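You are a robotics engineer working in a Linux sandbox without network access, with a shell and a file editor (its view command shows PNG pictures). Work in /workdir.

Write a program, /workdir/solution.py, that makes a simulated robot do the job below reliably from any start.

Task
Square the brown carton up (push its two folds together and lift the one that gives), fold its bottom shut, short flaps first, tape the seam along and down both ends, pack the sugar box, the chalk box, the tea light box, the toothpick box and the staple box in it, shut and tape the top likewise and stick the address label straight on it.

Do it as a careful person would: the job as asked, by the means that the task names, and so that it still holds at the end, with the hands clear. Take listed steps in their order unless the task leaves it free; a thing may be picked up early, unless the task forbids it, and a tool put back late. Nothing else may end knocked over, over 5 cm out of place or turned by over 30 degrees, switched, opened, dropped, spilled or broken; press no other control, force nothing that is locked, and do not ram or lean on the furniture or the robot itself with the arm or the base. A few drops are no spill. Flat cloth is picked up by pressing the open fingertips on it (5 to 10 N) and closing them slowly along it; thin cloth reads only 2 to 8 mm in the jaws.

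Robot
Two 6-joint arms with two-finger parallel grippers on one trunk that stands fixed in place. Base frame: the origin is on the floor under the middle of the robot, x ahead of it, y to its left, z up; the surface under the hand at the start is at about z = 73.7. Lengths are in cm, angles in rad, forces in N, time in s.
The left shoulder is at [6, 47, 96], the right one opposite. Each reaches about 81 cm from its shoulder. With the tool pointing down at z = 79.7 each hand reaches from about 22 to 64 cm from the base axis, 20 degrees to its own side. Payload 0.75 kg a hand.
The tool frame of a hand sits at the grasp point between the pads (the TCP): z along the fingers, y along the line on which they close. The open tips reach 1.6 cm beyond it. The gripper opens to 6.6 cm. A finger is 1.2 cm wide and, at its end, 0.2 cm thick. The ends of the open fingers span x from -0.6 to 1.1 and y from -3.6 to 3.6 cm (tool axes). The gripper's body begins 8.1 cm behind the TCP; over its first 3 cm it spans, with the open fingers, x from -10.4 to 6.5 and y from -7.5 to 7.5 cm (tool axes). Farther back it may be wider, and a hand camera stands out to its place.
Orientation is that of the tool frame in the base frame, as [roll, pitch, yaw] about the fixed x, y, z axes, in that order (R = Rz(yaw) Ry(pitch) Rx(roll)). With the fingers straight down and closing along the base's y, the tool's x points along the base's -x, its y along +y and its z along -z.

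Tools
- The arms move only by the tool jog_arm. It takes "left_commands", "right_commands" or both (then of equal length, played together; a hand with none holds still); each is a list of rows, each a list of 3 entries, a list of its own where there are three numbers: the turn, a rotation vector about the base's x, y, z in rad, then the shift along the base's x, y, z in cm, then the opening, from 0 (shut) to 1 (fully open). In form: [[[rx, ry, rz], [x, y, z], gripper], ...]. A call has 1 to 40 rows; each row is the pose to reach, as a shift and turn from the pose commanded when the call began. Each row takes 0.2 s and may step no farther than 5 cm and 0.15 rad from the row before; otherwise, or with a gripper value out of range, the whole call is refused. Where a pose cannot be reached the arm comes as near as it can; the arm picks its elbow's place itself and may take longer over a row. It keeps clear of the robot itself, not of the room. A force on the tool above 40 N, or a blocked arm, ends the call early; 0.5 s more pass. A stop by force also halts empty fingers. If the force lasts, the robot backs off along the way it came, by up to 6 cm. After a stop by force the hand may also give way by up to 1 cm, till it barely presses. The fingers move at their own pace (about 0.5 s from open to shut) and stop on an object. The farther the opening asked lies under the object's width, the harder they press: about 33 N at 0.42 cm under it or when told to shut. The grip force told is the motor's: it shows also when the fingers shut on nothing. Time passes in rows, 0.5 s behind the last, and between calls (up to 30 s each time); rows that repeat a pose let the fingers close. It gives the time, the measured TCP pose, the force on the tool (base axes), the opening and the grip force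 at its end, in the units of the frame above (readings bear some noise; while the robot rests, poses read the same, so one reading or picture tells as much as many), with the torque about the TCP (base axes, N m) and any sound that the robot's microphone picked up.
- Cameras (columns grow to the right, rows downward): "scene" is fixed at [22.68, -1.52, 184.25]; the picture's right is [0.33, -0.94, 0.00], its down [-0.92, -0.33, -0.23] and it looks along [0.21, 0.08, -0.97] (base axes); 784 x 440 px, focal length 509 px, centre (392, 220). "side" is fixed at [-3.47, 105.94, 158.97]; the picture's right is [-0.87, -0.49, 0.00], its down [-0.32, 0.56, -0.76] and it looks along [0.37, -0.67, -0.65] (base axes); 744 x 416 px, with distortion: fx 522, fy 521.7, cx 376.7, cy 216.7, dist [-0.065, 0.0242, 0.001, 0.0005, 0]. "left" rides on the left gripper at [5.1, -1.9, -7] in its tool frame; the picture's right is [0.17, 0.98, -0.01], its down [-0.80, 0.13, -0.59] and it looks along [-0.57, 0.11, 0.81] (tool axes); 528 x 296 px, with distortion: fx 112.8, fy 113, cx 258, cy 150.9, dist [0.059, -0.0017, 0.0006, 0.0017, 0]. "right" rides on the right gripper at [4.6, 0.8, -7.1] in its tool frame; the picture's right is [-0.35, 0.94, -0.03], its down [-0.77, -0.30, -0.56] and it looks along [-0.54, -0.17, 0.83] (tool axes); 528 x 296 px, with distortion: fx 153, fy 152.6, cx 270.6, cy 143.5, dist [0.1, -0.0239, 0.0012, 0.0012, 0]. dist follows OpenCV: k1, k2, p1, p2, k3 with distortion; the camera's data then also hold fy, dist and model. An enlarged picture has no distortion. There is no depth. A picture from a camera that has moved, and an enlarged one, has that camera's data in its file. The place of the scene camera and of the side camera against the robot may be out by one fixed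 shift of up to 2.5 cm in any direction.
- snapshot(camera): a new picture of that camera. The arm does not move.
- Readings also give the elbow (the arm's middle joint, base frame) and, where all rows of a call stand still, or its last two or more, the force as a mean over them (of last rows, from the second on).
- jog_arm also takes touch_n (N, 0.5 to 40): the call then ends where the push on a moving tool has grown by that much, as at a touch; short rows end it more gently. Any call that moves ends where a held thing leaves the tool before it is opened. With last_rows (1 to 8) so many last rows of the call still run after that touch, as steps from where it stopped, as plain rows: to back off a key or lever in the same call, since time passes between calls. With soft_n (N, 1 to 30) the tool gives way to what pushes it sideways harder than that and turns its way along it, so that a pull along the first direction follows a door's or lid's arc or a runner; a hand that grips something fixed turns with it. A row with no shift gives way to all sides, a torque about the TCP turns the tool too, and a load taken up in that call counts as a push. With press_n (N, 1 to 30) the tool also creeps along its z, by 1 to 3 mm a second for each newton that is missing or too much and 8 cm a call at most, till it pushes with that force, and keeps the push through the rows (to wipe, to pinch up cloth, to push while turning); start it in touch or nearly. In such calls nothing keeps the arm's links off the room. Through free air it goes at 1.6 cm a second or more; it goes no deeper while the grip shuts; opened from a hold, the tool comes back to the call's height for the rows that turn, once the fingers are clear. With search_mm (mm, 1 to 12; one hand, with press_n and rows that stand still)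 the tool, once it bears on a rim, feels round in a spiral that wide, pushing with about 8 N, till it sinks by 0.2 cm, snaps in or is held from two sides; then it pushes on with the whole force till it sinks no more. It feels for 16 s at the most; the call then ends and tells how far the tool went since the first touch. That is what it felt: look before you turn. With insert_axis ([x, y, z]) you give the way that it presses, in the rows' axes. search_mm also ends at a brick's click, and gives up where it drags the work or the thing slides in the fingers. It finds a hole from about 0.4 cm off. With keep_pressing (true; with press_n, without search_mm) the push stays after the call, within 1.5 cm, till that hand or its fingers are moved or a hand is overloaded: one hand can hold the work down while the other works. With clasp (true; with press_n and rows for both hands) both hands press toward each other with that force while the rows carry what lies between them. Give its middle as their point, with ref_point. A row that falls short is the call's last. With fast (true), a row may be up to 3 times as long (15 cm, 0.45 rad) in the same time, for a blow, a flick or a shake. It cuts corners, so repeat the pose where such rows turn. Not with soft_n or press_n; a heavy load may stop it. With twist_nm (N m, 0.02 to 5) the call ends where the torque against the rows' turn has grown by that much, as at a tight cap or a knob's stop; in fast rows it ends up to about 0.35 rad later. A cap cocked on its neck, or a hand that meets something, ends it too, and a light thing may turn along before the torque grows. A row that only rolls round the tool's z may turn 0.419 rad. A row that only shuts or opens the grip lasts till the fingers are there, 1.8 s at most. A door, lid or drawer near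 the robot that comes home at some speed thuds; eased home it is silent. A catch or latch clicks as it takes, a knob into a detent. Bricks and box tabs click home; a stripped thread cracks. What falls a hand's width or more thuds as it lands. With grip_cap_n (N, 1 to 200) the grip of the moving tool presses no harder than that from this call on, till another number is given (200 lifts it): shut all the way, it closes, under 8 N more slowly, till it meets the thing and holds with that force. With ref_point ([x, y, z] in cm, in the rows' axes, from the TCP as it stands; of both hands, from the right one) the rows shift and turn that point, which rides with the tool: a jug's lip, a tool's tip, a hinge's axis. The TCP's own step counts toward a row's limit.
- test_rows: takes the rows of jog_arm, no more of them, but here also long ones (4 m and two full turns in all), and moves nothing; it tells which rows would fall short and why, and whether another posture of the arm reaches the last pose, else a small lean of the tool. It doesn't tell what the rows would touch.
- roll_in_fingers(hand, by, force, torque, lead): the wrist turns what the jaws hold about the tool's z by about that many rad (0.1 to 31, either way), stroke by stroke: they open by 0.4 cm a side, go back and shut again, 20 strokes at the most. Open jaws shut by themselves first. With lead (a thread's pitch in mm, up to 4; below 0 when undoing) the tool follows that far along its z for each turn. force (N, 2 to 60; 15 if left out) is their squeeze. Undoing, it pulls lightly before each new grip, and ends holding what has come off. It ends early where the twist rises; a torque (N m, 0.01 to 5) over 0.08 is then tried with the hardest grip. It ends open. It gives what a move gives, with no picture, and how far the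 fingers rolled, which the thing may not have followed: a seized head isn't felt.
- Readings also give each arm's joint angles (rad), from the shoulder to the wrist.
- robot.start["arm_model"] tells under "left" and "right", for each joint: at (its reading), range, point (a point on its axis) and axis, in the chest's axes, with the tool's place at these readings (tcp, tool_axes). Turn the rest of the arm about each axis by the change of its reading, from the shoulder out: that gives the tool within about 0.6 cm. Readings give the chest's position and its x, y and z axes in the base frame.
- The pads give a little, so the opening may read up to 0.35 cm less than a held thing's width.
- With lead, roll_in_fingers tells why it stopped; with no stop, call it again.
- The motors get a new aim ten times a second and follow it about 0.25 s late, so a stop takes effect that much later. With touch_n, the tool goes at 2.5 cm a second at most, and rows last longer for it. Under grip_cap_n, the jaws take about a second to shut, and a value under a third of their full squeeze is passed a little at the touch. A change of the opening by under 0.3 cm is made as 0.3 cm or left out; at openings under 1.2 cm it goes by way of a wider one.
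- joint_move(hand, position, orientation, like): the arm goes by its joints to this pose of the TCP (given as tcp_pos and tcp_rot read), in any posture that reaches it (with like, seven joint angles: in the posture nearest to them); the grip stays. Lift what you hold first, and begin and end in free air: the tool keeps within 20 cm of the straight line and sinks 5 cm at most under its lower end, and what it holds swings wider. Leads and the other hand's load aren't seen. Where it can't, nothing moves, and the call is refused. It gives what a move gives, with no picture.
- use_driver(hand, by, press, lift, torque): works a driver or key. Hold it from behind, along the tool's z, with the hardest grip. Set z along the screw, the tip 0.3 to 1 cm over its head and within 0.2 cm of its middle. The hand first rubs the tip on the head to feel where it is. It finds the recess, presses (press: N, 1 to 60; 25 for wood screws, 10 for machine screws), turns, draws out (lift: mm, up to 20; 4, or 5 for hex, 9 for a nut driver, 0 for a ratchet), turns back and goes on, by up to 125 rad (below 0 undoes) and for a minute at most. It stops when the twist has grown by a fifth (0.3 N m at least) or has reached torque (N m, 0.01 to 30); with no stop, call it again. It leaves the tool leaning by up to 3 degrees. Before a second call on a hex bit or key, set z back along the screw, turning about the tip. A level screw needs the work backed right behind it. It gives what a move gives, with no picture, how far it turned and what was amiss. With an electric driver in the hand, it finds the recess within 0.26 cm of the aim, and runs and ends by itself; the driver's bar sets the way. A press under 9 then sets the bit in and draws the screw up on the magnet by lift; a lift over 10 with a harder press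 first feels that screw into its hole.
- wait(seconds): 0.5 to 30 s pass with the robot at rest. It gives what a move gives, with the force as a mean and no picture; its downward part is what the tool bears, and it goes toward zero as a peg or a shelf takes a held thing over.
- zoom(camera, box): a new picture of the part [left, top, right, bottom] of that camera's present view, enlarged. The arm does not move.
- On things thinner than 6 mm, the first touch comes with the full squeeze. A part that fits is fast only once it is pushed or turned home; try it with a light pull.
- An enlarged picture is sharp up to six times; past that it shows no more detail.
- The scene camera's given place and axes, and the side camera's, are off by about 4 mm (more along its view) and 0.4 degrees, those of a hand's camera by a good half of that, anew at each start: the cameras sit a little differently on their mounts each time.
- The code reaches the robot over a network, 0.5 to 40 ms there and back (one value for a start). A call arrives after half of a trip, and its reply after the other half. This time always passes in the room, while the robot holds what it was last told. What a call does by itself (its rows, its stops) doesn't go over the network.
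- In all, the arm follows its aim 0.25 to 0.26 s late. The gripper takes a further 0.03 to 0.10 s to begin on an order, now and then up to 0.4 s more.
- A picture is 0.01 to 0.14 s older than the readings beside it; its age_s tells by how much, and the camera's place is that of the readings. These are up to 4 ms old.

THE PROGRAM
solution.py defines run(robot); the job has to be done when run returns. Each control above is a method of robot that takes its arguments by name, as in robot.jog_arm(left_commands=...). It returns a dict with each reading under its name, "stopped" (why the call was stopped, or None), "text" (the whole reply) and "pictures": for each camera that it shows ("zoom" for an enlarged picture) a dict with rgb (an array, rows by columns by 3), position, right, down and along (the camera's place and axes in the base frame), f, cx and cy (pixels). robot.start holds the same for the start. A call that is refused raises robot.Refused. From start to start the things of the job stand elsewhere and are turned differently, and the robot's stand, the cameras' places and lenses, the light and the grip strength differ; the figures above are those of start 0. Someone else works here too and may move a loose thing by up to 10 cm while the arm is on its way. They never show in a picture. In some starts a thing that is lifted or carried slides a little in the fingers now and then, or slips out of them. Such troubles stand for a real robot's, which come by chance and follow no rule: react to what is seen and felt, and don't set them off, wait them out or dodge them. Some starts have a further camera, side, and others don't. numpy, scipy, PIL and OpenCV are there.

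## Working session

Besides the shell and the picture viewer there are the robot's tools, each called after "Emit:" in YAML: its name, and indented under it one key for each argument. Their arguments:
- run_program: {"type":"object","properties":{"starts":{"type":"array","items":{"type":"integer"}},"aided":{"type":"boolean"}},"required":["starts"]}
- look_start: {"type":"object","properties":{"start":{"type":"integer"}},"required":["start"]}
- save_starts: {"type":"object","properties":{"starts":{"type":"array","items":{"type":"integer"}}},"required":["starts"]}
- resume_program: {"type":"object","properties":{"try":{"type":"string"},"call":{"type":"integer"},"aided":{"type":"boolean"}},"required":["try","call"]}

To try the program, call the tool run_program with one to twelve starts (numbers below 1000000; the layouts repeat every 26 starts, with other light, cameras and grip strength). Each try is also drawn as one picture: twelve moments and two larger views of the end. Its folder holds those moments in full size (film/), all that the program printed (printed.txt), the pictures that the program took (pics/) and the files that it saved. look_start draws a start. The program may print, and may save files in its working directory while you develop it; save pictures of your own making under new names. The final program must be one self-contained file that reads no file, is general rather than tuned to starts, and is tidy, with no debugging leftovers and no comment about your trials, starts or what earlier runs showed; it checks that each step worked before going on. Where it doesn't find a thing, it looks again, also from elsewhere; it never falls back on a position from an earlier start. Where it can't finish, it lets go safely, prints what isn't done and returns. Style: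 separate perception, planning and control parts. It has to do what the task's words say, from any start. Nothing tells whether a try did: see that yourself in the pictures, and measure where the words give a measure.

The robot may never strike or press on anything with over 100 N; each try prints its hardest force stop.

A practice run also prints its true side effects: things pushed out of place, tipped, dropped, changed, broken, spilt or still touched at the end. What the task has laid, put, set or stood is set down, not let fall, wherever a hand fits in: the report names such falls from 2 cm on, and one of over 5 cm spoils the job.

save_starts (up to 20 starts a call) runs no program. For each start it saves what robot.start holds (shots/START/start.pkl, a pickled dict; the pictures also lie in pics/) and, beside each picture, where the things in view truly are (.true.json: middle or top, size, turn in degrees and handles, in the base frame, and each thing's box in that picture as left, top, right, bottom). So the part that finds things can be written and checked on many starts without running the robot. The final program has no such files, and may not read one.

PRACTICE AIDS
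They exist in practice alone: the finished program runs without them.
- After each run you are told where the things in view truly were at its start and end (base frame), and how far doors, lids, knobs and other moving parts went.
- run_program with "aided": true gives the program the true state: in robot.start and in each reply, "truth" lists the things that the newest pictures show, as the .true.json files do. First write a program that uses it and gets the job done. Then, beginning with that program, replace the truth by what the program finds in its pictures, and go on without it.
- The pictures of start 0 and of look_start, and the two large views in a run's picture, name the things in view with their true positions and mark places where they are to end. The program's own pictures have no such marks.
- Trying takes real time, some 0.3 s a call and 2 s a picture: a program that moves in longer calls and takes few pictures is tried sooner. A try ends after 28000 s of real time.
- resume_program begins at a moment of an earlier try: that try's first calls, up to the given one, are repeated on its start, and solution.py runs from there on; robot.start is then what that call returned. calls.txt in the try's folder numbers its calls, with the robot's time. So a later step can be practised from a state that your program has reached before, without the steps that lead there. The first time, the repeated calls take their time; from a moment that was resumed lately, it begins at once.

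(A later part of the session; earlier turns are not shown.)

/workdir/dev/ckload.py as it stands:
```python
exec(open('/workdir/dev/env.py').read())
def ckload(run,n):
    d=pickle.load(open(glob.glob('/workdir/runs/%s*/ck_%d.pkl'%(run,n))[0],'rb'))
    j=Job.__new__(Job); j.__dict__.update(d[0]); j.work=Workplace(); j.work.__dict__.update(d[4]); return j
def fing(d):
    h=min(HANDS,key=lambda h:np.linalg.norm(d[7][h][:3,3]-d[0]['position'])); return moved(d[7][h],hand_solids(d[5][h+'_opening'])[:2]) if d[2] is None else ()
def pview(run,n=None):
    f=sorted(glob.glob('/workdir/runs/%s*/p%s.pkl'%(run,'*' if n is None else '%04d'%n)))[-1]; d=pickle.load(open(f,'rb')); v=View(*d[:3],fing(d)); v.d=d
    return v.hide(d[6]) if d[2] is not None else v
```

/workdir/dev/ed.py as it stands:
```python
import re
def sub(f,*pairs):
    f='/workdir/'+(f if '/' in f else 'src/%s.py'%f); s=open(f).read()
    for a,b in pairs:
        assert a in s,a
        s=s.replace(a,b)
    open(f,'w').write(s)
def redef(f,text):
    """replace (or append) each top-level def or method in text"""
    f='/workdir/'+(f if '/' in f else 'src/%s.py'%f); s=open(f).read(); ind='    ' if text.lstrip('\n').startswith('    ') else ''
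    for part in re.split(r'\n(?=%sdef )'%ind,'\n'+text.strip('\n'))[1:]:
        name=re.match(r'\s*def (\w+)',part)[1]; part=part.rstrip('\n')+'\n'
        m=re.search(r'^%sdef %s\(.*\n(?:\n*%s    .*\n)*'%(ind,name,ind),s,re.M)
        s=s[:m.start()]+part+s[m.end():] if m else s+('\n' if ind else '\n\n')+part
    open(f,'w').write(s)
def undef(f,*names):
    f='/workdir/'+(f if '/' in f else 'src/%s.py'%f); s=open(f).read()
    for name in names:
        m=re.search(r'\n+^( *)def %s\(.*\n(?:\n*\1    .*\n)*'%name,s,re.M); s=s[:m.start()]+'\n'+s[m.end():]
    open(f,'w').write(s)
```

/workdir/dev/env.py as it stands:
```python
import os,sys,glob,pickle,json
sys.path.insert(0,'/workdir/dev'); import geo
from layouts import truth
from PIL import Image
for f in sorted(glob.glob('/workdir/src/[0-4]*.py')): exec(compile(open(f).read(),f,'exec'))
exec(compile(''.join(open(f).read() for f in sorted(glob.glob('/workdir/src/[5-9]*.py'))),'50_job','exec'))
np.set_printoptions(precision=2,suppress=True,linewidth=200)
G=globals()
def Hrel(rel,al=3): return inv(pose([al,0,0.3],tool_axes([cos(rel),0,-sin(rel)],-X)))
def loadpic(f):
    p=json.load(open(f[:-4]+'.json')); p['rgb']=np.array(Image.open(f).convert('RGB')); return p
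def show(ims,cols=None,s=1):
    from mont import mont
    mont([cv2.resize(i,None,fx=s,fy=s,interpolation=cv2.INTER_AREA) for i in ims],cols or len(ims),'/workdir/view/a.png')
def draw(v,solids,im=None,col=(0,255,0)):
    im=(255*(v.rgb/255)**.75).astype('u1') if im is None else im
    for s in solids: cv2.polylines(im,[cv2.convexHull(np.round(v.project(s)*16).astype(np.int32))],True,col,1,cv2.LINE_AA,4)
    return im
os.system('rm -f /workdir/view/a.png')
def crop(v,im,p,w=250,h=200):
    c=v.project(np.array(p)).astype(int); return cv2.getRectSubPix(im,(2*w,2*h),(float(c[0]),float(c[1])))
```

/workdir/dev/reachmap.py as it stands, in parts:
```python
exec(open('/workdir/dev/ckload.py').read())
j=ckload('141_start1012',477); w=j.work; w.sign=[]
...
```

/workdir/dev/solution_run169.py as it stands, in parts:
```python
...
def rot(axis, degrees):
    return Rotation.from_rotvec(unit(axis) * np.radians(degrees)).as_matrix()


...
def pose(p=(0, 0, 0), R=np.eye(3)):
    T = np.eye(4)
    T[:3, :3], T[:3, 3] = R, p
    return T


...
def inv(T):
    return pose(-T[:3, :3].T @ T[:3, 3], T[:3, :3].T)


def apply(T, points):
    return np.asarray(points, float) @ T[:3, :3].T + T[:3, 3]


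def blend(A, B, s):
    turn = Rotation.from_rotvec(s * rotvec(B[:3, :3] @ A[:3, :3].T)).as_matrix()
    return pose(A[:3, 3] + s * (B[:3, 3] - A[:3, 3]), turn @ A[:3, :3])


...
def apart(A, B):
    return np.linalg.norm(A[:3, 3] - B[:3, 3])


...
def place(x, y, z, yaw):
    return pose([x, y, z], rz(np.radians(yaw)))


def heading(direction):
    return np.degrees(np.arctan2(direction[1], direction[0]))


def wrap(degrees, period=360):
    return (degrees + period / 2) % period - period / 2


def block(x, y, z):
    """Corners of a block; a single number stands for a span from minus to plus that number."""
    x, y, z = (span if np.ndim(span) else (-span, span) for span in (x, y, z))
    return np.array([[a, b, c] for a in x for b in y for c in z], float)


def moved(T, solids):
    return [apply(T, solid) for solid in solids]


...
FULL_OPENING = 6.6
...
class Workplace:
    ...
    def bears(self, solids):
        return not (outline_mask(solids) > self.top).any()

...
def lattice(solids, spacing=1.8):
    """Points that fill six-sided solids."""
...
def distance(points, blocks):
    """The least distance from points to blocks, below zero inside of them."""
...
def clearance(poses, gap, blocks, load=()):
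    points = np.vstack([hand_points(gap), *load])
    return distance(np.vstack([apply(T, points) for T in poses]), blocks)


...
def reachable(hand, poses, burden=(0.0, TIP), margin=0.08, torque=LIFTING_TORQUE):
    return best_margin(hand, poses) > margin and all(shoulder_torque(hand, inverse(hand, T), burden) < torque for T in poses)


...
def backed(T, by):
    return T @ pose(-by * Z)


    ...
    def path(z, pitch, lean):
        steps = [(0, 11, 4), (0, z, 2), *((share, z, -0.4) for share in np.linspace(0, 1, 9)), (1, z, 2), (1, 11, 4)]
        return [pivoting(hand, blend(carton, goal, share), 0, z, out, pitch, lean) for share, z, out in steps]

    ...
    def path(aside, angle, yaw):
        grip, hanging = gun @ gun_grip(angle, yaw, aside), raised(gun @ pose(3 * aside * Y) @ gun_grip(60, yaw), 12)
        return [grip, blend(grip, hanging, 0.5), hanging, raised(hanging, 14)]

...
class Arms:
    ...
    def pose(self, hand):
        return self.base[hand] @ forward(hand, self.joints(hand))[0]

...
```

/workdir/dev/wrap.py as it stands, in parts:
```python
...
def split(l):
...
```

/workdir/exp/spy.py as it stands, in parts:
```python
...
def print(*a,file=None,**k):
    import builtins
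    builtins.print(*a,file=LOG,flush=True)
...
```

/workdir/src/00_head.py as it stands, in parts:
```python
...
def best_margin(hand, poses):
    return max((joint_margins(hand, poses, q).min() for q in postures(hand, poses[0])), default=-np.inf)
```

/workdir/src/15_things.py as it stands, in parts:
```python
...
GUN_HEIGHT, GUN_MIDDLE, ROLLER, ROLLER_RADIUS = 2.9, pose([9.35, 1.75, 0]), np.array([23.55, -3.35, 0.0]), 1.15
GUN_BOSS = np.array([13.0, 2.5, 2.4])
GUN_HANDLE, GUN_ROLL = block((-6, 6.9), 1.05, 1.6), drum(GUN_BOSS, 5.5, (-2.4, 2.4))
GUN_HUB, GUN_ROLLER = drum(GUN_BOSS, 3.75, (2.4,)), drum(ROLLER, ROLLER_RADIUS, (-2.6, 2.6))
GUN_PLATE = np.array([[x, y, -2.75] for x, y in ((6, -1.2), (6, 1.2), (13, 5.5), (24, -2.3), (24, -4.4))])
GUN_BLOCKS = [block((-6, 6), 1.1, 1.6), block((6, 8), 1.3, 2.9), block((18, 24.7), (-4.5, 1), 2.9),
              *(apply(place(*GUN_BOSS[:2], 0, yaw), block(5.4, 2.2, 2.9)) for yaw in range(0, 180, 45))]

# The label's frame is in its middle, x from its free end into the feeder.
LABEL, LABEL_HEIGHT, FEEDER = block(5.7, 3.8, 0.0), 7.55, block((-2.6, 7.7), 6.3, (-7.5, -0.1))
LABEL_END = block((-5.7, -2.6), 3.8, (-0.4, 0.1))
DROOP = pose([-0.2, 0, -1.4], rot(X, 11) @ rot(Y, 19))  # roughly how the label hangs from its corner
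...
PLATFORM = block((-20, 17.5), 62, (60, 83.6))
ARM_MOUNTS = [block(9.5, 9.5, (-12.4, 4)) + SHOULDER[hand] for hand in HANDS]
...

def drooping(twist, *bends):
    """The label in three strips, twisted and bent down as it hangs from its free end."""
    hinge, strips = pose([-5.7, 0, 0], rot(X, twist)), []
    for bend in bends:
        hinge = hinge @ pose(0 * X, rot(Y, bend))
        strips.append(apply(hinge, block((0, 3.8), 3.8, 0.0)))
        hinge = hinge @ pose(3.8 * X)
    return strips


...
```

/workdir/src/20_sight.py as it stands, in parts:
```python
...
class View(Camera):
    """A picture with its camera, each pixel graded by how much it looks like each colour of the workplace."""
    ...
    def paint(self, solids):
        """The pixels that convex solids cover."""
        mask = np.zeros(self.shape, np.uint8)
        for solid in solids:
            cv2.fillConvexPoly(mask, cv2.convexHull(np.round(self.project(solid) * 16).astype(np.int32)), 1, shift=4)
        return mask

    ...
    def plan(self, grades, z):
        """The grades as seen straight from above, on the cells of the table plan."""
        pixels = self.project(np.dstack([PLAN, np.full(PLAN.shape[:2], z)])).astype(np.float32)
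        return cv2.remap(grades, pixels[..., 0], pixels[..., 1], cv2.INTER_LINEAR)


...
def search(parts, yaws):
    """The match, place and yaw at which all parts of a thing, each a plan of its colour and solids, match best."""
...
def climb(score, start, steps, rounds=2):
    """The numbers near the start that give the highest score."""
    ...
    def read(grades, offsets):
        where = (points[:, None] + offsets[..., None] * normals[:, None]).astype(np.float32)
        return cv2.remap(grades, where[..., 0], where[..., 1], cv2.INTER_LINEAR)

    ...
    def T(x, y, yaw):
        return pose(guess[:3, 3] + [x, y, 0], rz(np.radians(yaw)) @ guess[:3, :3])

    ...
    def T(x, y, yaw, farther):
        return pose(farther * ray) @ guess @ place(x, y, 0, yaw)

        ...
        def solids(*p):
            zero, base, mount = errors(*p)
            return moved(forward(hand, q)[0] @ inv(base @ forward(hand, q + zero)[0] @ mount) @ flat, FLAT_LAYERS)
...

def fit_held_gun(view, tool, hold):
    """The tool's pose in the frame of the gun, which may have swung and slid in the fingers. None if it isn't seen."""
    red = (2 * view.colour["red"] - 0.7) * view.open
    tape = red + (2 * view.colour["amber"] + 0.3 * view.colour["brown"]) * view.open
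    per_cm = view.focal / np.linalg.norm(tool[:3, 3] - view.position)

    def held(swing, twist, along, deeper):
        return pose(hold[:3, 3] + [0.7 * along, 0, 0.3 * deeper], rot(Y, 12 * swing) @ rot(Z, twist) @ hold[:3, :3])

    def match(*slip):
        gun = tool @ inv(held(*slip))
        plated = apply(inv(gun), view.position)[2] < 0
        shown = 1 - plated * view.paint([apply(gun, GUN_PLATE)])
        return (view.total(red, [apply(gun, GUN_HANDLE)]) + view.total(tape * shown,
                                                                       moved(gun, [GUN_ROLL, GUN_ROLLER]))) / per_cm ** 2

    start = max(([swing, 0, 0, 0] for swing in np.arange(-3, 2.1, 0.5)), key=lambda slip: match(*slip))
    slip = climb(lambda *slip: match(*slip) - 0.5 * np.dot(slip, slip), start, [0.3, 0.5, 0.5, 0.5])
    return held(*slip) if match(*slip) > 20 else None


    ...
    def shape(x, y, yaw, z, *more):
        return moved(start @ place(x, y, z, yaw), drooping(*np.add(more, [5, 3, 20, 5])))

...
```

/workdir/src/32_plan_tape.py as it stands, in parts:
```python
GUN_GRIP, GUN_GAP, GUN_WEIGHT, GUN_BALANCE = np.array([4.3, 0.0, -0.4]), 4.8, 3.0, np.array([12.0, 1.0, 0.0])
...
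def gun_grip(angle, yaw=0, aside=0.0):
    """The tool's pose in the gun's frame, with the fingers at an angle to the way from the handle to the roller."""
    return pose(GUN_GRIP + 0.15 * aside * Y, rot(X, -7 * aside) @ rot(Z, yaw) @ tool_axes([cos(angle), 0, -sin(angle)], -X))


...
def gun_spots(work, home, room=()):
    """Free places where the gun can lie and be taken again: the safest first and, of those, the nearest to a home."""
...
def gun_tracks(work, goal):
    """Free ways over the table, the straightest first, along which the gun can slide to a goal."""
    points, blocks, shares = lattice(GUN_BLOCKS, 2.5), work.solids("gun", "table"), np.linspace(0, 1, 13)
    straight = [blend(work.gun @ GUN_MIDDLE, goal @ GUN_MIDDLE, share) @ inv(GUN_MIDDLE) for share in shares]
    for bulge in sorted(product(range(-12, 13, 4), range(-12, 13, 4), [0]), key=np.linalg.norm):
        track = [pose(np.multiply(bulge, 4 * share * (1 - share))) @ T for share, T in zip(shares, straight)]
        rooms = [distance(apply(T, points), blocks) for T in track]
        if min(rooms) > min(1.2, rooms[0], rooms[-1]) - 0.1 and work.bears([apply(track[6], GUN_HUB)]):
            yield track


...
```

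View /workdir/view/a.png

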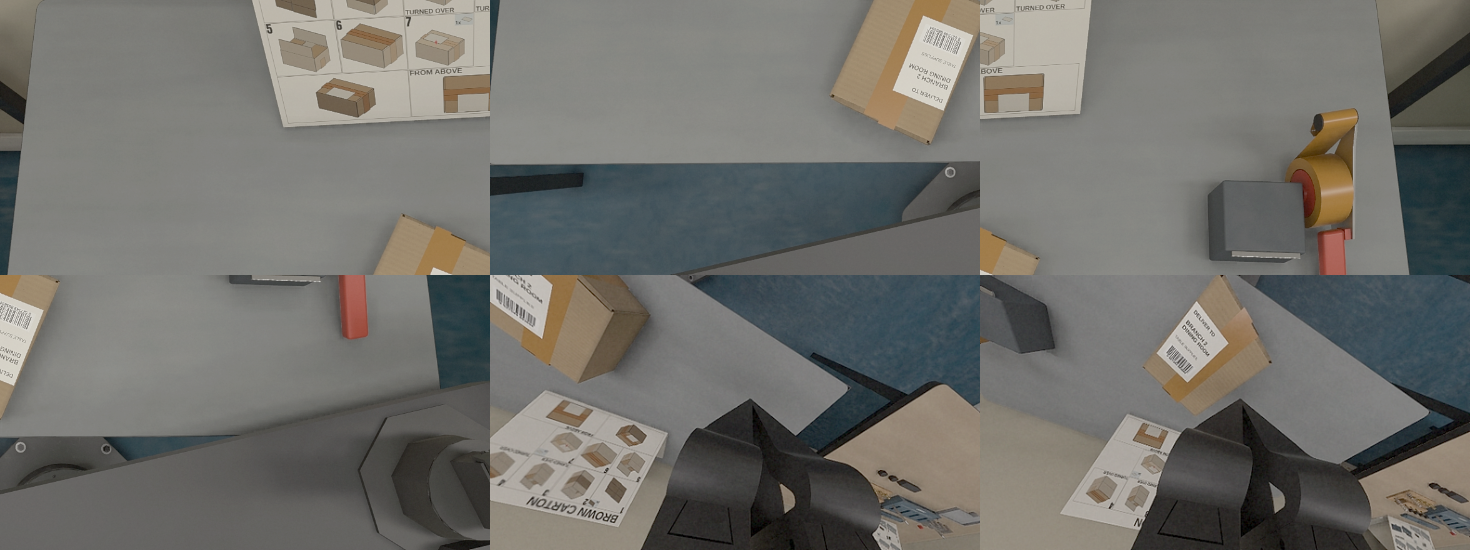

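```bash
cd /workdir; cp -r src /tmp/src_label; grep -n "^def raised" -A3 src/*.py; grep -n "^def backed" -A3 src/*.py; cat > /tmp/e2.py <<'E'
exec(open('/workdir/dev/ed.py').read())
sub('15_things',('''for yaw in range(0, 180, 45))]
''','''for yaw in range(0, 180, 45))]
GUN_HULL = np.vstack([GUN_HANDLE, GUN_ROLL, GUN_ROLLER, GUN_PLATE - 0.15 * Z, GUN_BOSS + 0.4 * Z])
# How the gun rests on its plate, its edges and its back, by the angle through which it is rolled round its handle.
GUN_RESTS = {roll: pose(R=rot(Y, -rise) @ rot(X, roll)) for roll, rise in ((0, 0), (90, 7), (-90, 21), (180, 0))}
'''),('''def drooping(''','''def grounded(gun, table):
    """A pose of the tape gun, moved up or down till the gun touches the table."""
    return pose((table - apply(gun, GUN_HULL)[:, 2].min()) * Z) @ gun


def drooping('''))
sub('20_sight',('''def fit_held_gun(''','''def find_fallen_gun(view, table):
    """The pose of the tape gun and the angle by which it is rolled, if it rests on an edge or on its back; otherwise None."""
    def match(gun):
        plated = apply(inv(gun), view.position)[2] < 0
        covered, total = plated * view.paint([apply(gun, GUN_PLATE)]), 0.0
        for part, grades in ((GUN_HANDLE, red), (GUN_HUB * [1, 1, 1 - 2 * plated], red), (GUN_ROLL, amber), (GUN_ROLLER, tip)):
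            shown = cv2.subtract(view.paint([apply(gun, part)]), covered)
            covered, total = covered | shown, total + (cv2.mean(grades, shown)[0] - 0.4) * cv2.countNonZero(shown)
        return total * (np.linalg.norm(gun[:3, 3] - view.position) / view.focal) ** 2

    def fit(rest):
        def gun(x, y, yaw):
            return grounded(rough @ GUN_MIDDLE @ place(x, y, 0, yaw) @ inv(GUN_MIDDLE) @ rest, table)

        return gun(*climb(lambda *p: match(gun(*p)), [0, 0, 0], [1.5, 1.5, 8]))

    red, amber, tip = view.colour["red"], view.colour["amber"], view.colour["amber"] + view.colour["dark"]
    parts = [(view.plan(red, table + 3), [GUN_HANDLE]), (view.plan(amber + red / 2, table + 6), [block((8, 18), 2, 0)])]
    _, *spot, turn = search(parts[:1] + parts, range(-180, 180, 6))
    rough = place(*spot, table, turn)
    found, roll = max(((fit(rest), roll) for roll, rest in GUN_RESTS.items()), key=lambda rested: match(rested[0]))
    return (found, roll) if roll and match(found) > 25 else None


def fit_held_gun('''))
E
python3 /tmp/e2.py; cat > /tmp/g1.py <<'E'
exec(open('/workdir/dev/ckload.py').read())
import inspect,time
s=open('/workdir/src/20_sight.py').read(); s=s[s.index('def find_fallen_gun'):s.index('def fit_held_gun')]
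s=s[:s.index('    found, roll =')]+'    F={r:fit(T) for r,T in GUN_RESTS.items()}; return F,{r:round(match(T)) for r,T in F.items()}\n'
exec(s.replace('find_fallen_gun','ffg'))
def stitch(d,ns):
    P=[loadpic(d+'/pics/%03d_zoom.png'%n) for n in ns]; f=P[0]['f']; cx=max(p['cx']*f/p['f'] for p in P); cy=max(p['cy']*f/p['f'] for p in P); h,w=P[0]['rgb'].shape[:2]
    W=int(cx-min(p['cx'] for p in P)+w); H=int(cy-min(p['cy'] for p in P)+h); rgb=np.zeros((H,W,3),'u1')
    for p in P:
        k=f/p['f']; cv2.warpAffine(p['rgb'],np.array([[k,0,cx-k*p['cx']],[0,k,cy-k*p['cy']]]),(W,H),rgb,borderMode=cv2.BORDER_TRANSPARENT)
    return dict(P[0],rgb=rgb,cx=cx,cy=cy)
E
cat > /tmp/g2.py <<'E'
exec(open('/tmp/g1.py').read())
v=View(stitch('/workdir/runs/169_start1110',range(849,853))); t=time.time(); F,m=ffg(v,74.8); print(m,time.time()-t,v.shape); r=max(m,key=m.get); print((F[r]@GUN_MIDDLE)[:3,3])
ims=[crop(v,draw(v,moved(F[k],[GUN_HANDLE,GUN_ROLL,GUN_ROLLER,GUN_PLATE])),(F[r]@GUN_MIDDLE)[:3,3],130,220) for k in F]; show(ims)
for d in sorted(glob.glob('/workdir/runs/16[28]_*')):
    fs=[f for f in sorted(glob.glob(d+'/p*.pkl')) if os.path.getsize(f)>2.5e6]
    for f in fs[len(fs)//3::len(fs)//2][:2]:
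        v=pview(d.split('/')[-1],int(f[-8:-4])); g=v.d[3]['red tape gun']
        F,m=ffg(v,v.d[3]['label feeder']['centre'][2]-3.7 if 'label feeder' in v.d[3] else g['centre'][2]-2.9); print(d[-4:],f[-8:-4],m,'' if max(m,key=m.get)==0 else 'WRONG',flush=True)
E
time timeout 500 python3 /tmp/g2.py
```

```text
src/30_plan.py:164:def raised(T, by):
src/30_plan.py-165-    return pose(by * Z) @ T
src/30_plan.py-166-
src/30_plan.py-167-
src/30_plan.py:160:def backed(T, by):
src/30_plan.py-161-    return T @ pose(-by * Z)
src/30_plan.py-162-
src/30_plan.py-163-
{0: 46, 90: 74, -90: 97, 180: 34} 2.5593340396881104 (842, 1487)
[ 42.41 -48.5   79.66]
1073 0381 {0: 84, 90: 23, -90: 25, 180: 4} 
1073 0625 {0: 73, 90: 14, -90: 23, 180: 2} 
1074 0393 {0: 90, 90: 25, -90: 37, 180: 40} 
1074 0678 {0: 90, 90: 25, -90: 37, 180: 40} 
1075 0427 {0: 90, 90: 24, -90: 46, 180: 33} 
1075 0725 {0: 82, 90: 20, -90: 28, 180: 5} 
1076 0065 {0: 70, 90: 16, -90: 14, 180: 1} 
1076 0191 {0: 70, 90: 15, -90: 14, 180: 1} 
1077 0367 {0: 93, 90: 26, -90: 48, 180: 36} 
1077 0636 {0: 95, 90: 19, -90: 34, 180: 4} 
1078 0065 {0: 89, 90: 26, -90: 38, 180: 35} 
1078 0093 {0: 88, 90: 25, -90: 34, 180: 9} 
1079 0421 {0: 99, 90: 26, -90: 51, 180: 35} 
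1079 0793 {0: 107, 90: 20, -90: 43, 180: 42} 
1080 0412 {0: 84, 90: 21, -90: 28, 180: 6} 
1080 0709 {0: 84, 90: 26, -90: 20, 180: -1} 
1081 0413 {0: 105, 90: 26, -90: 50, 180: 1} 
1081 0782 {0: 114, 90: 24, -90: 42, 180: 45} 
1082 0388 {0: 95, 90: 25, -90: 46, 180: 6} 
1082 0596 {0: 98, 90: 27, -90: 50, 180: 35} 
1083 0392 {0: 81, 90: 20, -90: 30, 180: 0} 
1083 0683 {0: 83, 90: 21, -90: 34, 180: 1} 
1084 0423 {0: 82, 90: 22, -90: 44, 180: 26} 
1084 0725 {0: 99, 90: 28, -90: 50, 180: 39} 
1034 0390 {0: 86, 90: 20, -90: 31, 180: 0} 
1034 0680 {0: 93, 90: 23, -90: 37, 180: 1} 
1047 0416 {0: 84, 90: 20, -90: 33, 180: 2} 
1047 0686 {0: 84, 90: 20, -90: 34, 180: 2} 
1064 0372 {0: 83, 90: 21, -90: 27, 180: 5} 
1064 0651 {0: 84, 90: 30, -90: 27, 180: 25} 
1065 0392 {0: 80, 90: 20, -90: 32, 180: 4} 
1065 0674 {0: 80, 90: 17, -90: 23, 180: 1} 
1071 0391 {0: 78, 90: 16, -90: 15, 180: 14} 
1071 0661 {0: 26, 90: -7, -90: -10, 180: -2} 
1072 0427 {0: 101, 90: 25, -90: 44, 180: 35} 
1072 0728 {0: 99, 90: 30, -90: 45, 180: 42} 
1074 0388 {0: 89, 90: 25, -90: 36, 180: 40} 
1074 0662 {0: 89, 90: 24, -90: 36, 180: 40} 
1084 0428 {0: 77, 90: 23, -90: 38, 180: 3} 
1084 0735 {0: 98, 90: 27, -90: 50, 180: 39} 
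1089 0402 {0: 83, 90: 17, -90: 13, 180: -1} 
1089 0750 {0: 119, 90: 29, -90: 25, 180: 0} 
1097 0443 {0: 81, 90: 21, -90: 26, 180: 5} 
1097 0905 {0: 86, 90: 15, -90: 28, 180: 6} 
1098 0402 {0: 92, 90: 24, -90: 32, 180: 5} 
1098 0718 {0: 90, 90: 23, -90: 17, 180: -3} 
1099 0411 {0: 93, 90: 26, -90: 39, 180: 39} 
1099 0616 {0: 94, 90: 26, -90: 40, 180: 39} 
real	2m19.316s
user	2m17.184s
sys	0m0.816s
```

View /workdir/view/a.png

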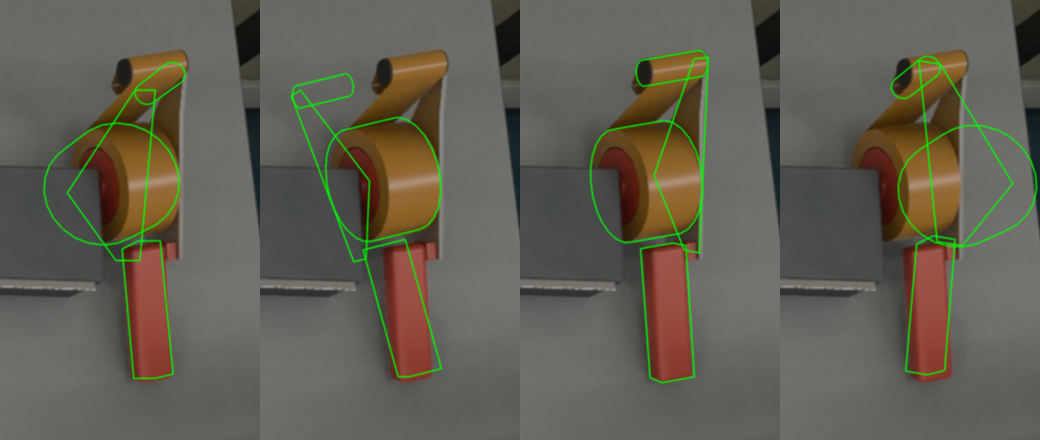

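```bash
cd /workdir; cat > /tmp/e3.py <<'E'
exec(open('/workdir/dev/ed.py').read())
sub('20_sight',('if roll and match(found) > 25','if roll and match(found) > 35'))
sub('32_plan_tape',('''    straight = [blend(work.gun @ GUN_MIDDLE, goal @ GUN_MIDDLE, share) @ inv(GUN_MIDDLE) for share in shares]
''','''    straight = [grounded(blend(work.gun @ GUN_MIDDLE, goal @ GUN_MIDDLE, share) @ inv(GUN_MIDDLE), work.table) for share in shares]
'''))
open('/workdir/src/32_plan_tape.py','a').write('''

def gun_rolls(work, roll, turns):
    """Paths on which the right hand takes the fallen gun's handle and rolls it by most of a quarter turn, to a free place."""
    def path(track, turn, lead, steps, along, angle):
        hold = pose(along * X, rot(X, -roll - lead * np.sign(turn)) @ gun_grip(angle)[:3, :3])
        poses = [backed(T @ hold, 0.3) for T in track[:steps + 1]]
        return [backed(poses[0], 7), *poses, backed(poses[-1], 7)]

    flat = place(*work.gun[:2, 3], work.table + GUN_HEIGHT, heading(work.gun[:3, 0]))
    ways = ((track, turn) for spot in islice(gun_spots(work, flat), 40) for turn in turns
            for track in islice(gun_tracks(work, spot @ GUN_RESTS[-wrap(-roll - turn)]), 1))
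    sweeps = [(30, 12), (25, 11), (20, 10)] if roll == 180 else [(0, 8), (0, 7), (15, 8), (0, 6)]
    for sweep, way, along, angle in product(sweeps, list(islice(ways, 8)), (4, 1), (85, 65, 105)):
        poses = path(*way, *sweep, along, angle)
        if reachable("right", poses) and clearance(poses, 5.0, work.solids("gun")) > -0.3 \\
                and clearance(poses, FULL_OPENING, work.solids("gun", "table")) > 0.6:
            yield poses
''')
E
python3 /tmp/e3.py; cat > /tmp/g3.py <<'E'
exec(open('/workdir/dev/ckload.py').read())
import time
for d in sorted(glob.glob('/workdir/runs/168_*')):
    n=sorted(int(f.split('ck_')[1][:-4]) for f in glob.glob(d+'/ck_*'))[2]
    j=ckload(d.split('/')[-1],n); w=j.work; g=w.gun; o=[]
    for roll in (90,-90,180):
        w.gun=grounded(g@GUN_RESTS[roll],w.table); t=time.time()
        p=next(gun_rolls(w,roll,(-90,90) if roll==180 else (-roll,)),None)
        o.append('%d: none %.0fs'%(roll,time.time()-t) if p is None else '%d: n%d tilt %.0f>%.0f mv %.0f %.0fs'%(roll,len(p)-3,np.degrees(np.arcsin(p[1][2,1])),np.degrees(np.arcsin(p[-1][2,1])),apart(p[1],p[-2]),time.time()-t))
    print(d[-4:],g[:2,3],'%.0f'%heading(g[:3,0]),' | '.join(o),flush=True)
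E
time timeout 400 python3 /tmp/g3.py
```

```text
1034 [ 56.71 -30.87] 35 90: none 3s | -90: n6 tilt 0>-45 mv 1 3s | 180: none 2s
1047 [ 31.47 -39.88] -41 90: n8 tilt 0>60 mv 2 4s | -90: none 5s | 180: none 3s
1064 [ 39.83 -24.66] -25 90: none 7s | -90: n8 tilt 0>-60 mv 1 5s | 180: none 3s
1065 [ 35.96 -25.65] 9 90: n8 tilt 0>60 mv 2 4s | -90: none 4s | 180: none 2s
1071 [ 44.13 -40.23] 11 90: none 4s | -90: none 4s | 180: none 3s
1072 [ 46.95 -35.39] 15 90: none 3s | -90: none 3s | 180: none 2s
1074 [ 42.93 -20.45] -17 90: none 9s | -90: none 8s | 180: none 4s
1084 [ 30.1  -27.95] 14 90: none 6s | -90: none 4s | 180: none 2s
1089 [ 48.39 -31.34] 8 90: n7 tilt 0>52 mv 2 3s | -90: none 3s | 180: none 2s
1097 [ 44.09 -40.16] 10 90: none 3s | -90: none 3s | 180: none 2s
1098 [ 41.81 -34.95] 15 90: none 3s | -90: none 3s | 180: none 2s
1099 [ 30.68 -40.86] -42 90: n8 tilt 0>60 mv 4 4s | -90: none 5s | 180: none 3s
real	2m10.728s
user	2m9.287s
sys	0m0.165s
```

```bash
cd /workdir; sed -n 118,129p src/00_head.py; cat > /tmp/g4.py <<'E'
exec(open('/workdir/dev/ckload.py').read())
for d in sorted(glob.glob('/workdir/runs/168_*')):
    n=sorted(int(f.split('ck_')[1][:-4]) for f in glob.glob(d+'/ck_*'))[2]
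    j=ckload(d.split('/')[-1],n); w=j.work; g=w.gun
    for roll,turn,lead,steps in ((90,-90,0,7),(-90,90,0,7),(180,-90,25,11),(180,90,25,11)):
        a=grounded(g@GUN_RESTS[roll],w.table); b=g@GUN_RESTS[-wrap(-roll-turn)]
        track=[grounded(blend(a@GUN_MIDDLE,b@GUN_MIDDLE,s)@inv(GUN_MIDDLE),w.table) for s in np.linspace(0,1,13)]
        hold = pose(4 * X, rot(X, -roll - lead * np.sign(turn)) @ gun_grip(85)[:3, :3]); P=[backed(T@hold,.3) for T in track[:steps+1]]; Q=[backed(P[0],7),*P,backed(P[-1],7)]
        print(d[-4:],roll,turn,'m %.2f %.2f'%(best_margin('right',P),best_margin('right',Q)),'tq',reachable('right',Q,margin=-9),'tab %.1f cart %.1f %.1f feed %.1f plat %.1f'%(clearance(Q,5.,w.solids()[5:6]),clearance(P,6.6,w.carton),clearance(Q,6.6,w.carton),clearance(Q,6.6,w.feeder),clearance(Q,6.6,[PLATFORM,*ARM_MOUNTS])))
E
python3 /tmp/g4.py
```

```text
# ====================================================================================================
# The arms
# ====================================================================================================

SHOULDER = {"left": np.array([6.0, 47.0, 96.0]), "right": np.array([6.0, -47.0, 96.0])}
MIRROR = {"left": np.array([-1, 1, 1, -1, 1, -1]), "right": np.ones(6)}
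UPPER_ARM, FOREARM, HAND_LENGTH = np.array([5.955, 0.0, 30.0]), 30.0, 19.97
JOINT_LOW = np.array([-3.054, -1.815, 0.035, -3.054, -1.832, -3.054])
JOINT_HIGH = np.array([3.054, 1.221, 3.106, 3.054, 2.199, 3.054])
FLANGE = np.array([[0.0, 0, 1], [0, 1, 0], [-1, 0, 0]])


1034 90 -90 m -0.69 -0.69 tq True tab 0.8 cart 5.5 0.7 feed 4.2 plat 22.3
1034 -90 90 m -0.03 -inf tq False tab 2.4 cart 17.3 17.2 feed -0.2 plat 27.0
1034 180 -90 m -0.85 -0.85 tq True tab -0.5 cart 3.8 -0.2 feed 3.1 plat 21.0
1034 180 90 m -0.96 -inf tq False tab 0.4 cart 13.5 11.3 feed -2.2 plat 28.0
1047 90 -90 m 0.26 0.26 tq True tab 0.8 cart 12.6 9.5 feed 4.3 plat 5.9
1047 -90 90 m -0.90 -1.37 tq True tab 2.4 cart 21.8 20.6 feed 0.4 plat -3.4
1047 180 -90 m -0.55 -0.55 tq True tab -0.5 cart 11.7 8.6 feed 0.7 plat 2.5
1047 180 90 m -2.30 -2.30 tq True tab 0.4 cart 19.0 16.7 feed -0.3 plat -4.0
1064 90 -90 m 0.15 -0.01 tq True tab 0.8 cart -0.1 -0.2 feed 6.7 plat 13.3
1064 -90 90 m -0.75 -0.93 tq True tab 2.4 cart 4.1 3.4 feed 1.9 plat 6.1
1064 180 -90 m -0.08 -inf tq False tab -0.5 cart -0.2 -0.2 feed 2.8 plat 12.5
1064 180 90 m -1.99 -1.99 tq True tab 0.4 cart 2.8 1.2 feed 0.6 plat 4.8
1065 90 -90 m 0.35 0.35 tq True tab 0.8 cart -0.1 -0.2 feed 8.6 plat 7.6
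1065 -90 90 m -1.42 -1.42 tq True tab 2.4 cart 6.9 6.9 feed 4.3 plat 6.9
1065 180 -90 m -0.86 -0.86 tq True tab -0.5 cart -0.2 -0.2 feed 5.3 plat 6.5
1065 180 90 m -1.73 -1.73 tq True tab 0.4 cart 2.1 0.6 feed 4.4 plat 9.7
1071 90 -90 m -1.10 -1.10 tq True tab 0.8 cart 10.1 5.1 feed 3.1 plat 14.6
1071 -90 90 m -0.08 -0.08 tq True tab 2.4 cart 22.5 22.5 feed -0.6 plat 13.3
1071 180 -90 m -1.16 -1.16 tq True tab -0.5 cart 8.5 2.5 feed 0.5 plat 14.0
1071 180 90 m -1.24 -1.24 tq True tab 0.4 cart 18.2 15.9 feed -2.8 plat 17.8
1072 90 -90 m -0.07 -0.07 tq True tab 0.8 cart 4.5 0.7 feed 0.8 plat 16.7
1072 -90 90 m -1.10 -1.10 tq True tab 2.4 cart 16.5 16.5 feed -3.1 plat 16.2
1072 180 -90 m -1.11 -1.11 tq True tab -0.5 cart 2.8 -0.1 feed -0.8 plat 15.7
1072 180 90 m -1.26 -1.26 tq True tab 0.4 cart 12.5 10.1 feed -3.4 plat 20.4
1074 90 -90 m -0.04 -inf tq False tab 0.8 cart -0.2 -0.2 feed 2.2 plat 16.5
1074 -90 90 m -1.44 -1.44 tq True tab 2.4 cart 1.5 -0.1 feed -2.4 plat 11.0
1074 180 -90 m -inf -inf tq False tab -0.5 cart -0.2 -0.2 feed -0.7 plat 16.4
1074 180 90 m -1.78 -1.78 tq True tab 0.4 cart -0.1 -0.1 feed -3.3 plat 10.0
1084 90 -90 m 0.23 0.23 tq True tab 0.8 cart 3.4 2.1 feed -0.1 plat 1.7
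1084 -90 90 m -1.56 -1.56 tq True tab 2.4 cart 11.0 11.0 feed -0.2 plat 1.6
1084 180 -90 m -0.86 -0.86 tq True tab -0.5 cart 2.4 0.0 feed -0.2 plat -0.4
1084 180 90 m -1.66 -1.66 tq True tab 0.4 cart 6.5 4.3 feed -0.4 plat 3.9
1089 90 -90 m 0.18 0.18 tq True tab 0.8 cart 4.3 1.1 feed 5.7 plat 19.8
1089 -90 90 m -1.07 -1.07 tq True tab 2.4 cart 14.4 13.6 feed 1.5 plat 18.3
1089 180 -90 m -1.01 -1.01 tq True tab -0.5 cart 3.0 -0.2 feed 2.2 plat 19.2
1089 180 90 m -1.37 -1.37 tq True tab 0.4 cart 11.7 10.2 feed 0.4 plat 21.6
1097 90 -90 m -1.11 -1.11 tq True tab 0.8 cart 8.4 3.6 feed 2.9 plat 14.7
1097 -90 90 m -0.13 -0.13 tq True tab 2.4 cart 20.7 20.7 feed -0.8 plat 13.3
1097 180 -90 m -1.15 -1.15 tq True tab -0.5 cart 6.8 0.9 feed 0.3 plat 14.2
1097 180 90 m -1.26 -1.26 tq True tab 0.4 cart 16.4 14.1 feed -2.8 plat 17.8
1098 90 -90 m 0.01 0.00 tq True tab 0.8 cart 1.9 0.2 feed 0.9 plat 11.4
1098 -90 90 m -1.26 -1.26 tq True tab 2.4 cart 14.6 14.6 feed -3.1 plat 11.1
1098 180 -90 m -1.10 -1.10 tq True tab -0.5 cart 0.4 -0.2 feed -0.8 plat 10.6
1098 180 90 m -1.32 -1.32 tq True tab 0.4 cart 10.6 7.8 feed -3.4 plat 15.1
1099 90 -90 m 0.23 0.23 tq True tab 0.8 cart 13.0 9.6 feed 3.6 plat 5.2
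1099 -90 90 m -0.91 -1.40 tq True tab 2.4 cart 22.4 21.2 feed -0.3 plat -3.8
1099 180 -90 m -0.55 -0.55 tq True tab -0.5 cart 12.1 9.1 feed 0.1 plat 1.7
1099 180 90 m -2.36 -2.36 tq True tab 0.4 cart 19.5 17.2 feed -0.9 plat -4.0
```

```bash
cd /workdir; cp /tmp/src_label/32_plan_tape.py src/; cat >> src/32_plan_tape.py <<'E'


def gun_rolls(work, roll, turns):
    """Paths on which the right hand slides the fallen gun to a free place and there rolls it by most of a quarter turn."""
    def clear(poses):
        return reachable("right", poses) and clearance(poses, FULL_OPENING, blocks) > 0.6 \
            and clearance(poses, GUN_GAP, work.solids("gun")) > -0.3

    def rolled_at(spot, turn):
        ends = [spot @ GUN_RESTS[-wrap(-angle)] for angle in (roll, roll + turn)]
        return [grounded(blend(*ends, share), work.table) for share in np.linspace(0, 1, 10)]

    points, blocks = lattice(GUN_BLOCKS, 2.5), work.solids("gun", "table")
    shifts = sorted(product(range(-12, 17, 4), range(-20, 17, 4), range(-6, 7, 3)), key=np.linalg.norm)
    spots = [place(*work.gun[:3, 3] + [x, y, 0], heading(work.gun[:3, 0]) + 8 * yaw) for x, y, yaw in shifts]
    ways = [(guns, turn) for spot, turn in product(spots, turns)
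            if work.bears([apply((guns := rolled_at(spot, turn))[-1], GUN_ROLL)])
            and distance(np.vstack([apply(T, points) for T in guns[::3]]), blocks) > 1]
    for lead, steps in ((30, 10), (20, 9), (12, 8)) if roll % 180 == 0 else ((0, 7), (0, 6), (0, 5)):
        for (guns, turn), along, angle, flip in product(ways, (4, 1), (85, 65), (180, 0)):
            hold = backed(pose(along * X, rot(X, -roll - lead * np.sign(turn)) @ gun_grip(angle)[:3, :3] @ rot(Z, flip)), 0.3)
            taking = [backed(work.gun @ hold, 7), work.gun @ hold]
            rolling_over = [T @ hold for T in guns[:steps]] + [backed(guns[steps - 1] @ hold, 5)]
            if clearance([hold], FULL_OPENING, GUN_BLOCKS[2:]) > 0.5 and clear(rolling_over[-2:]) and clear(taking):
                paths = (taking + [T @ hold for T in track] + rolling_over for track in islice(gun_tracks(work, guns[0]), 2))
                yield from filter(clear, paths)
E
sed -i 's/np.arcsin(p\[1\]\[2,1\])/np.arcsin(p[1][2,1])/; s/len(p)-3/len(p)-17/' /tmp/g3.py; time timeout 400 python3 /tmp/g3.py
```

```text
1034 [ 56.71 -30.87] 35 90: n6 tilt -0>-60 mv 2 1s | -90: n6 tilt -0>60 mv 4 1s | 180: n9 tilt -30>54 mv 7 5s
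1047 [ 31.47 -39.88] -41 90: n6 tilt -0>-60 mv 2 1s | -90: n6 tilt -0>60 mv 7 2s | 180: n9 tilt -30>54 mv 10 5s
1064 [ 39.83 -24.66] -25 90: n6 tilt 0>60 mv 2 2s | -90: n6 tilt -0>60 mv 1 1s | 180: n9 tilt -30>54 mv 8 5s
1065 [ 35.96 -25.65] 9 90: n6 tilt 0>60 mv 4 1s | -90: n6 tilt -0>60 mv 1 1s | 180: n9 tilt -30>54 mv 1 3s
1071 [ 44.13 -40.23] 11 90: n6 tilt -0>-60 mv 2 1s | -90: none 15s | 180: n9 tilt -30>54 mv 3 2s
1072 [ 46.95 -35.39] 15 90: none 15s | -90: n6 tilt -0>60 mv 8 2s | 180: n9 tilt -30>54 mv 9 5s
1074 [ 42.93 -20.45] -17 90: n6 tilt -0>-60 mv 18 2s | -90: none 12s | 180: n7 tilt -12>54 mv 14 15s
1084 [ 30.1  -27.95] 14 90: n5 tilt -0>-50 mv 2 2s | -90: n6 tilt -0>60 mv 7 2s | 180: n9 tilt -30>54 mv 4 3s
1089 [ 48.39 -31.34] 8 90: n6 tilt -0>-60 mv 5 2s | -90: n6 tilt -0>60 mv 1 1s | 180: n9 tilt -30>54 mv 4 3s
1097 [ 44.09 -40.16] 10 90: n6 tilt -0>-60 mv 2 1s | -90: none 25s | 180: n9 tilt -30>54 mv 4 4s
1098 [ 41.81 -34.95] 15 90: none 14s | -90: none 19s | 180: n9 tilt -30>54 mv 6 4s
1099 [ 30.68 -40.86] -42 90: n6 tilt -0>-60 mv 2 1s | -90: n6 tilt -0>60 mv 12 3s | 180: n9 tilt -30>54 mv 11 5s
real	3m6.475s
user	3m4.482s
sys	0m0.122s
```

```bash
cd /workdir; cat > /tmp/g5.py <<'E'
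exec(open('/workdir/dev/ckload.py').read())
for s,roll in ((1071,-90),(1072,90),(1074,-90),(1097,-90),(1098,90),(1098,-90)):
    d='/workdir/runs/168_start%d'%s
    n=sorted(int(f.split('ck_')[1][:-4]) for f in glob.glob(d+'/ck_*'))[2]
    j=ckload(d.split('/')[-1],n); w=j.work; g=w.gun; a=grounded(g@GUN_RESTS[roll],w.table); o=[]
    for along,angle,flip in product((4,-2),(85,65),(180,0)):
        hold = backed(pose(along * X, rot(X, -roll) @ gun_grip(angle)[:3, :3] @ rot(Z, flip)), 0.3); P=[backed(a@hold,7),a@hold]
        o.append('%d %d %d m%.2f c%.1f g%.1f'%(along,angle,flip,best_margin('right',P),clearance(P,6.6,w.solids('gun','table')),clearance([hold], FULL_OPENING, GUN_BLOCKS[2:])))
    print(s,roll,' | '.join(o))
E
python3 /tmp/g5.py
```

```text
1071 -90 4 85 180 m-0.08 c2.3 g2.7 | 4 85 0 m-0.08 c2.6 g2.3 | 4 65 180 m0.30 c0.1 g2.5 | 4 65 0 m-0.05 c0.5 g2.1 | -2 85 180 m-0.26 c-0.4 g8.6 | -2 85 0 m-0.26 c-0.5 g8.0 | -2 65 180 m0.35 c-0.8 g8.5 | -2 65 0 m-0.05 c-0.5 g8.1
1072 90 4 85 180 m0.47 c0.6 g1.9 | 4 85 0 m-0.07 c0.8 g0.2 | 4 65 180 m-0.42 c0.0 g2.8 | 4 65 0 m-0.42 c-0.2 g2.3 | -2 85 180 m0.32 c0.2 g4.5 | -2 85 0 m-0.07 c0.3 g4.5 | -2 65 180 m-0.42 c0.3 g8.6 | -2 65 0 m-0.42 c0.3 g7.8
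1074 -90 4 85 180 m0.56 c-0.1 g2.7 | 4 85 0 m0.56 c-0.1 g2.3 | 4 65 180 m0.62 c0.0 g2.5 | 4 65 0 m0.62 c0.0 g2.1 | -2 85 180 m0.52 c-0.1 g8.6 | -2 85 0 m0.52 c-0.1 g8.0 | -2 65 180 m0.60 c0.8 g8.5 | -2 65 0 m0.60 c0.8 g8.1
1097 -90 4 85 180 m-0.13 c2.2 g2.7 | 4 85 0 m-0.13 c2.6 g2.3 | 4 65 180 m0.33 c0.1 g2.5 | 4 65 0 m-0.09 c0.4 g2.1 | -2 85 180 m-0.21 c-0.6 g8.6 | -2 85 0 m-0.21 c-0.5 g8.0 | -2 65 180 m0.35 c-0.8 g8.5 | -2 65 0 m-0.09 c-0.4 g8.1
1098 90 4 85 180 m0.32 c0.6 g1.9 | 4 85 0 m0.00 c0.9 g0.2 | 4 65 180 m-0.29 c-0.0 g2.8 | 4 65 0 m-0.29 c-0.1 g2.3 | -2 85 180 m0.17 c0.2 g4.5 | -2 85 0 m0.03 c0.3 g4.5 | -2 65 180 m0.03 c0.3 g8.6 | -2 65 0 m0.03 c0.3 g7.8
1098 -90 4 85 180 m-0.16 c0.7 g2.7 | 4 85 0 m-0.16 c1.0 g2.3 | 4 65 180 m0.34 c0.3 g2.5 | 4 65 0 m0.05 c0.4 g2.1 | -2 85 180 m-0.13 c0.3 g8.6 | -2 85 0 m-0.13 c0.3 g8.0 | -2 65 180 m0.32 c0.4 g8.5 | -2 65 0 m0.04 c-0.1 g8.1
```

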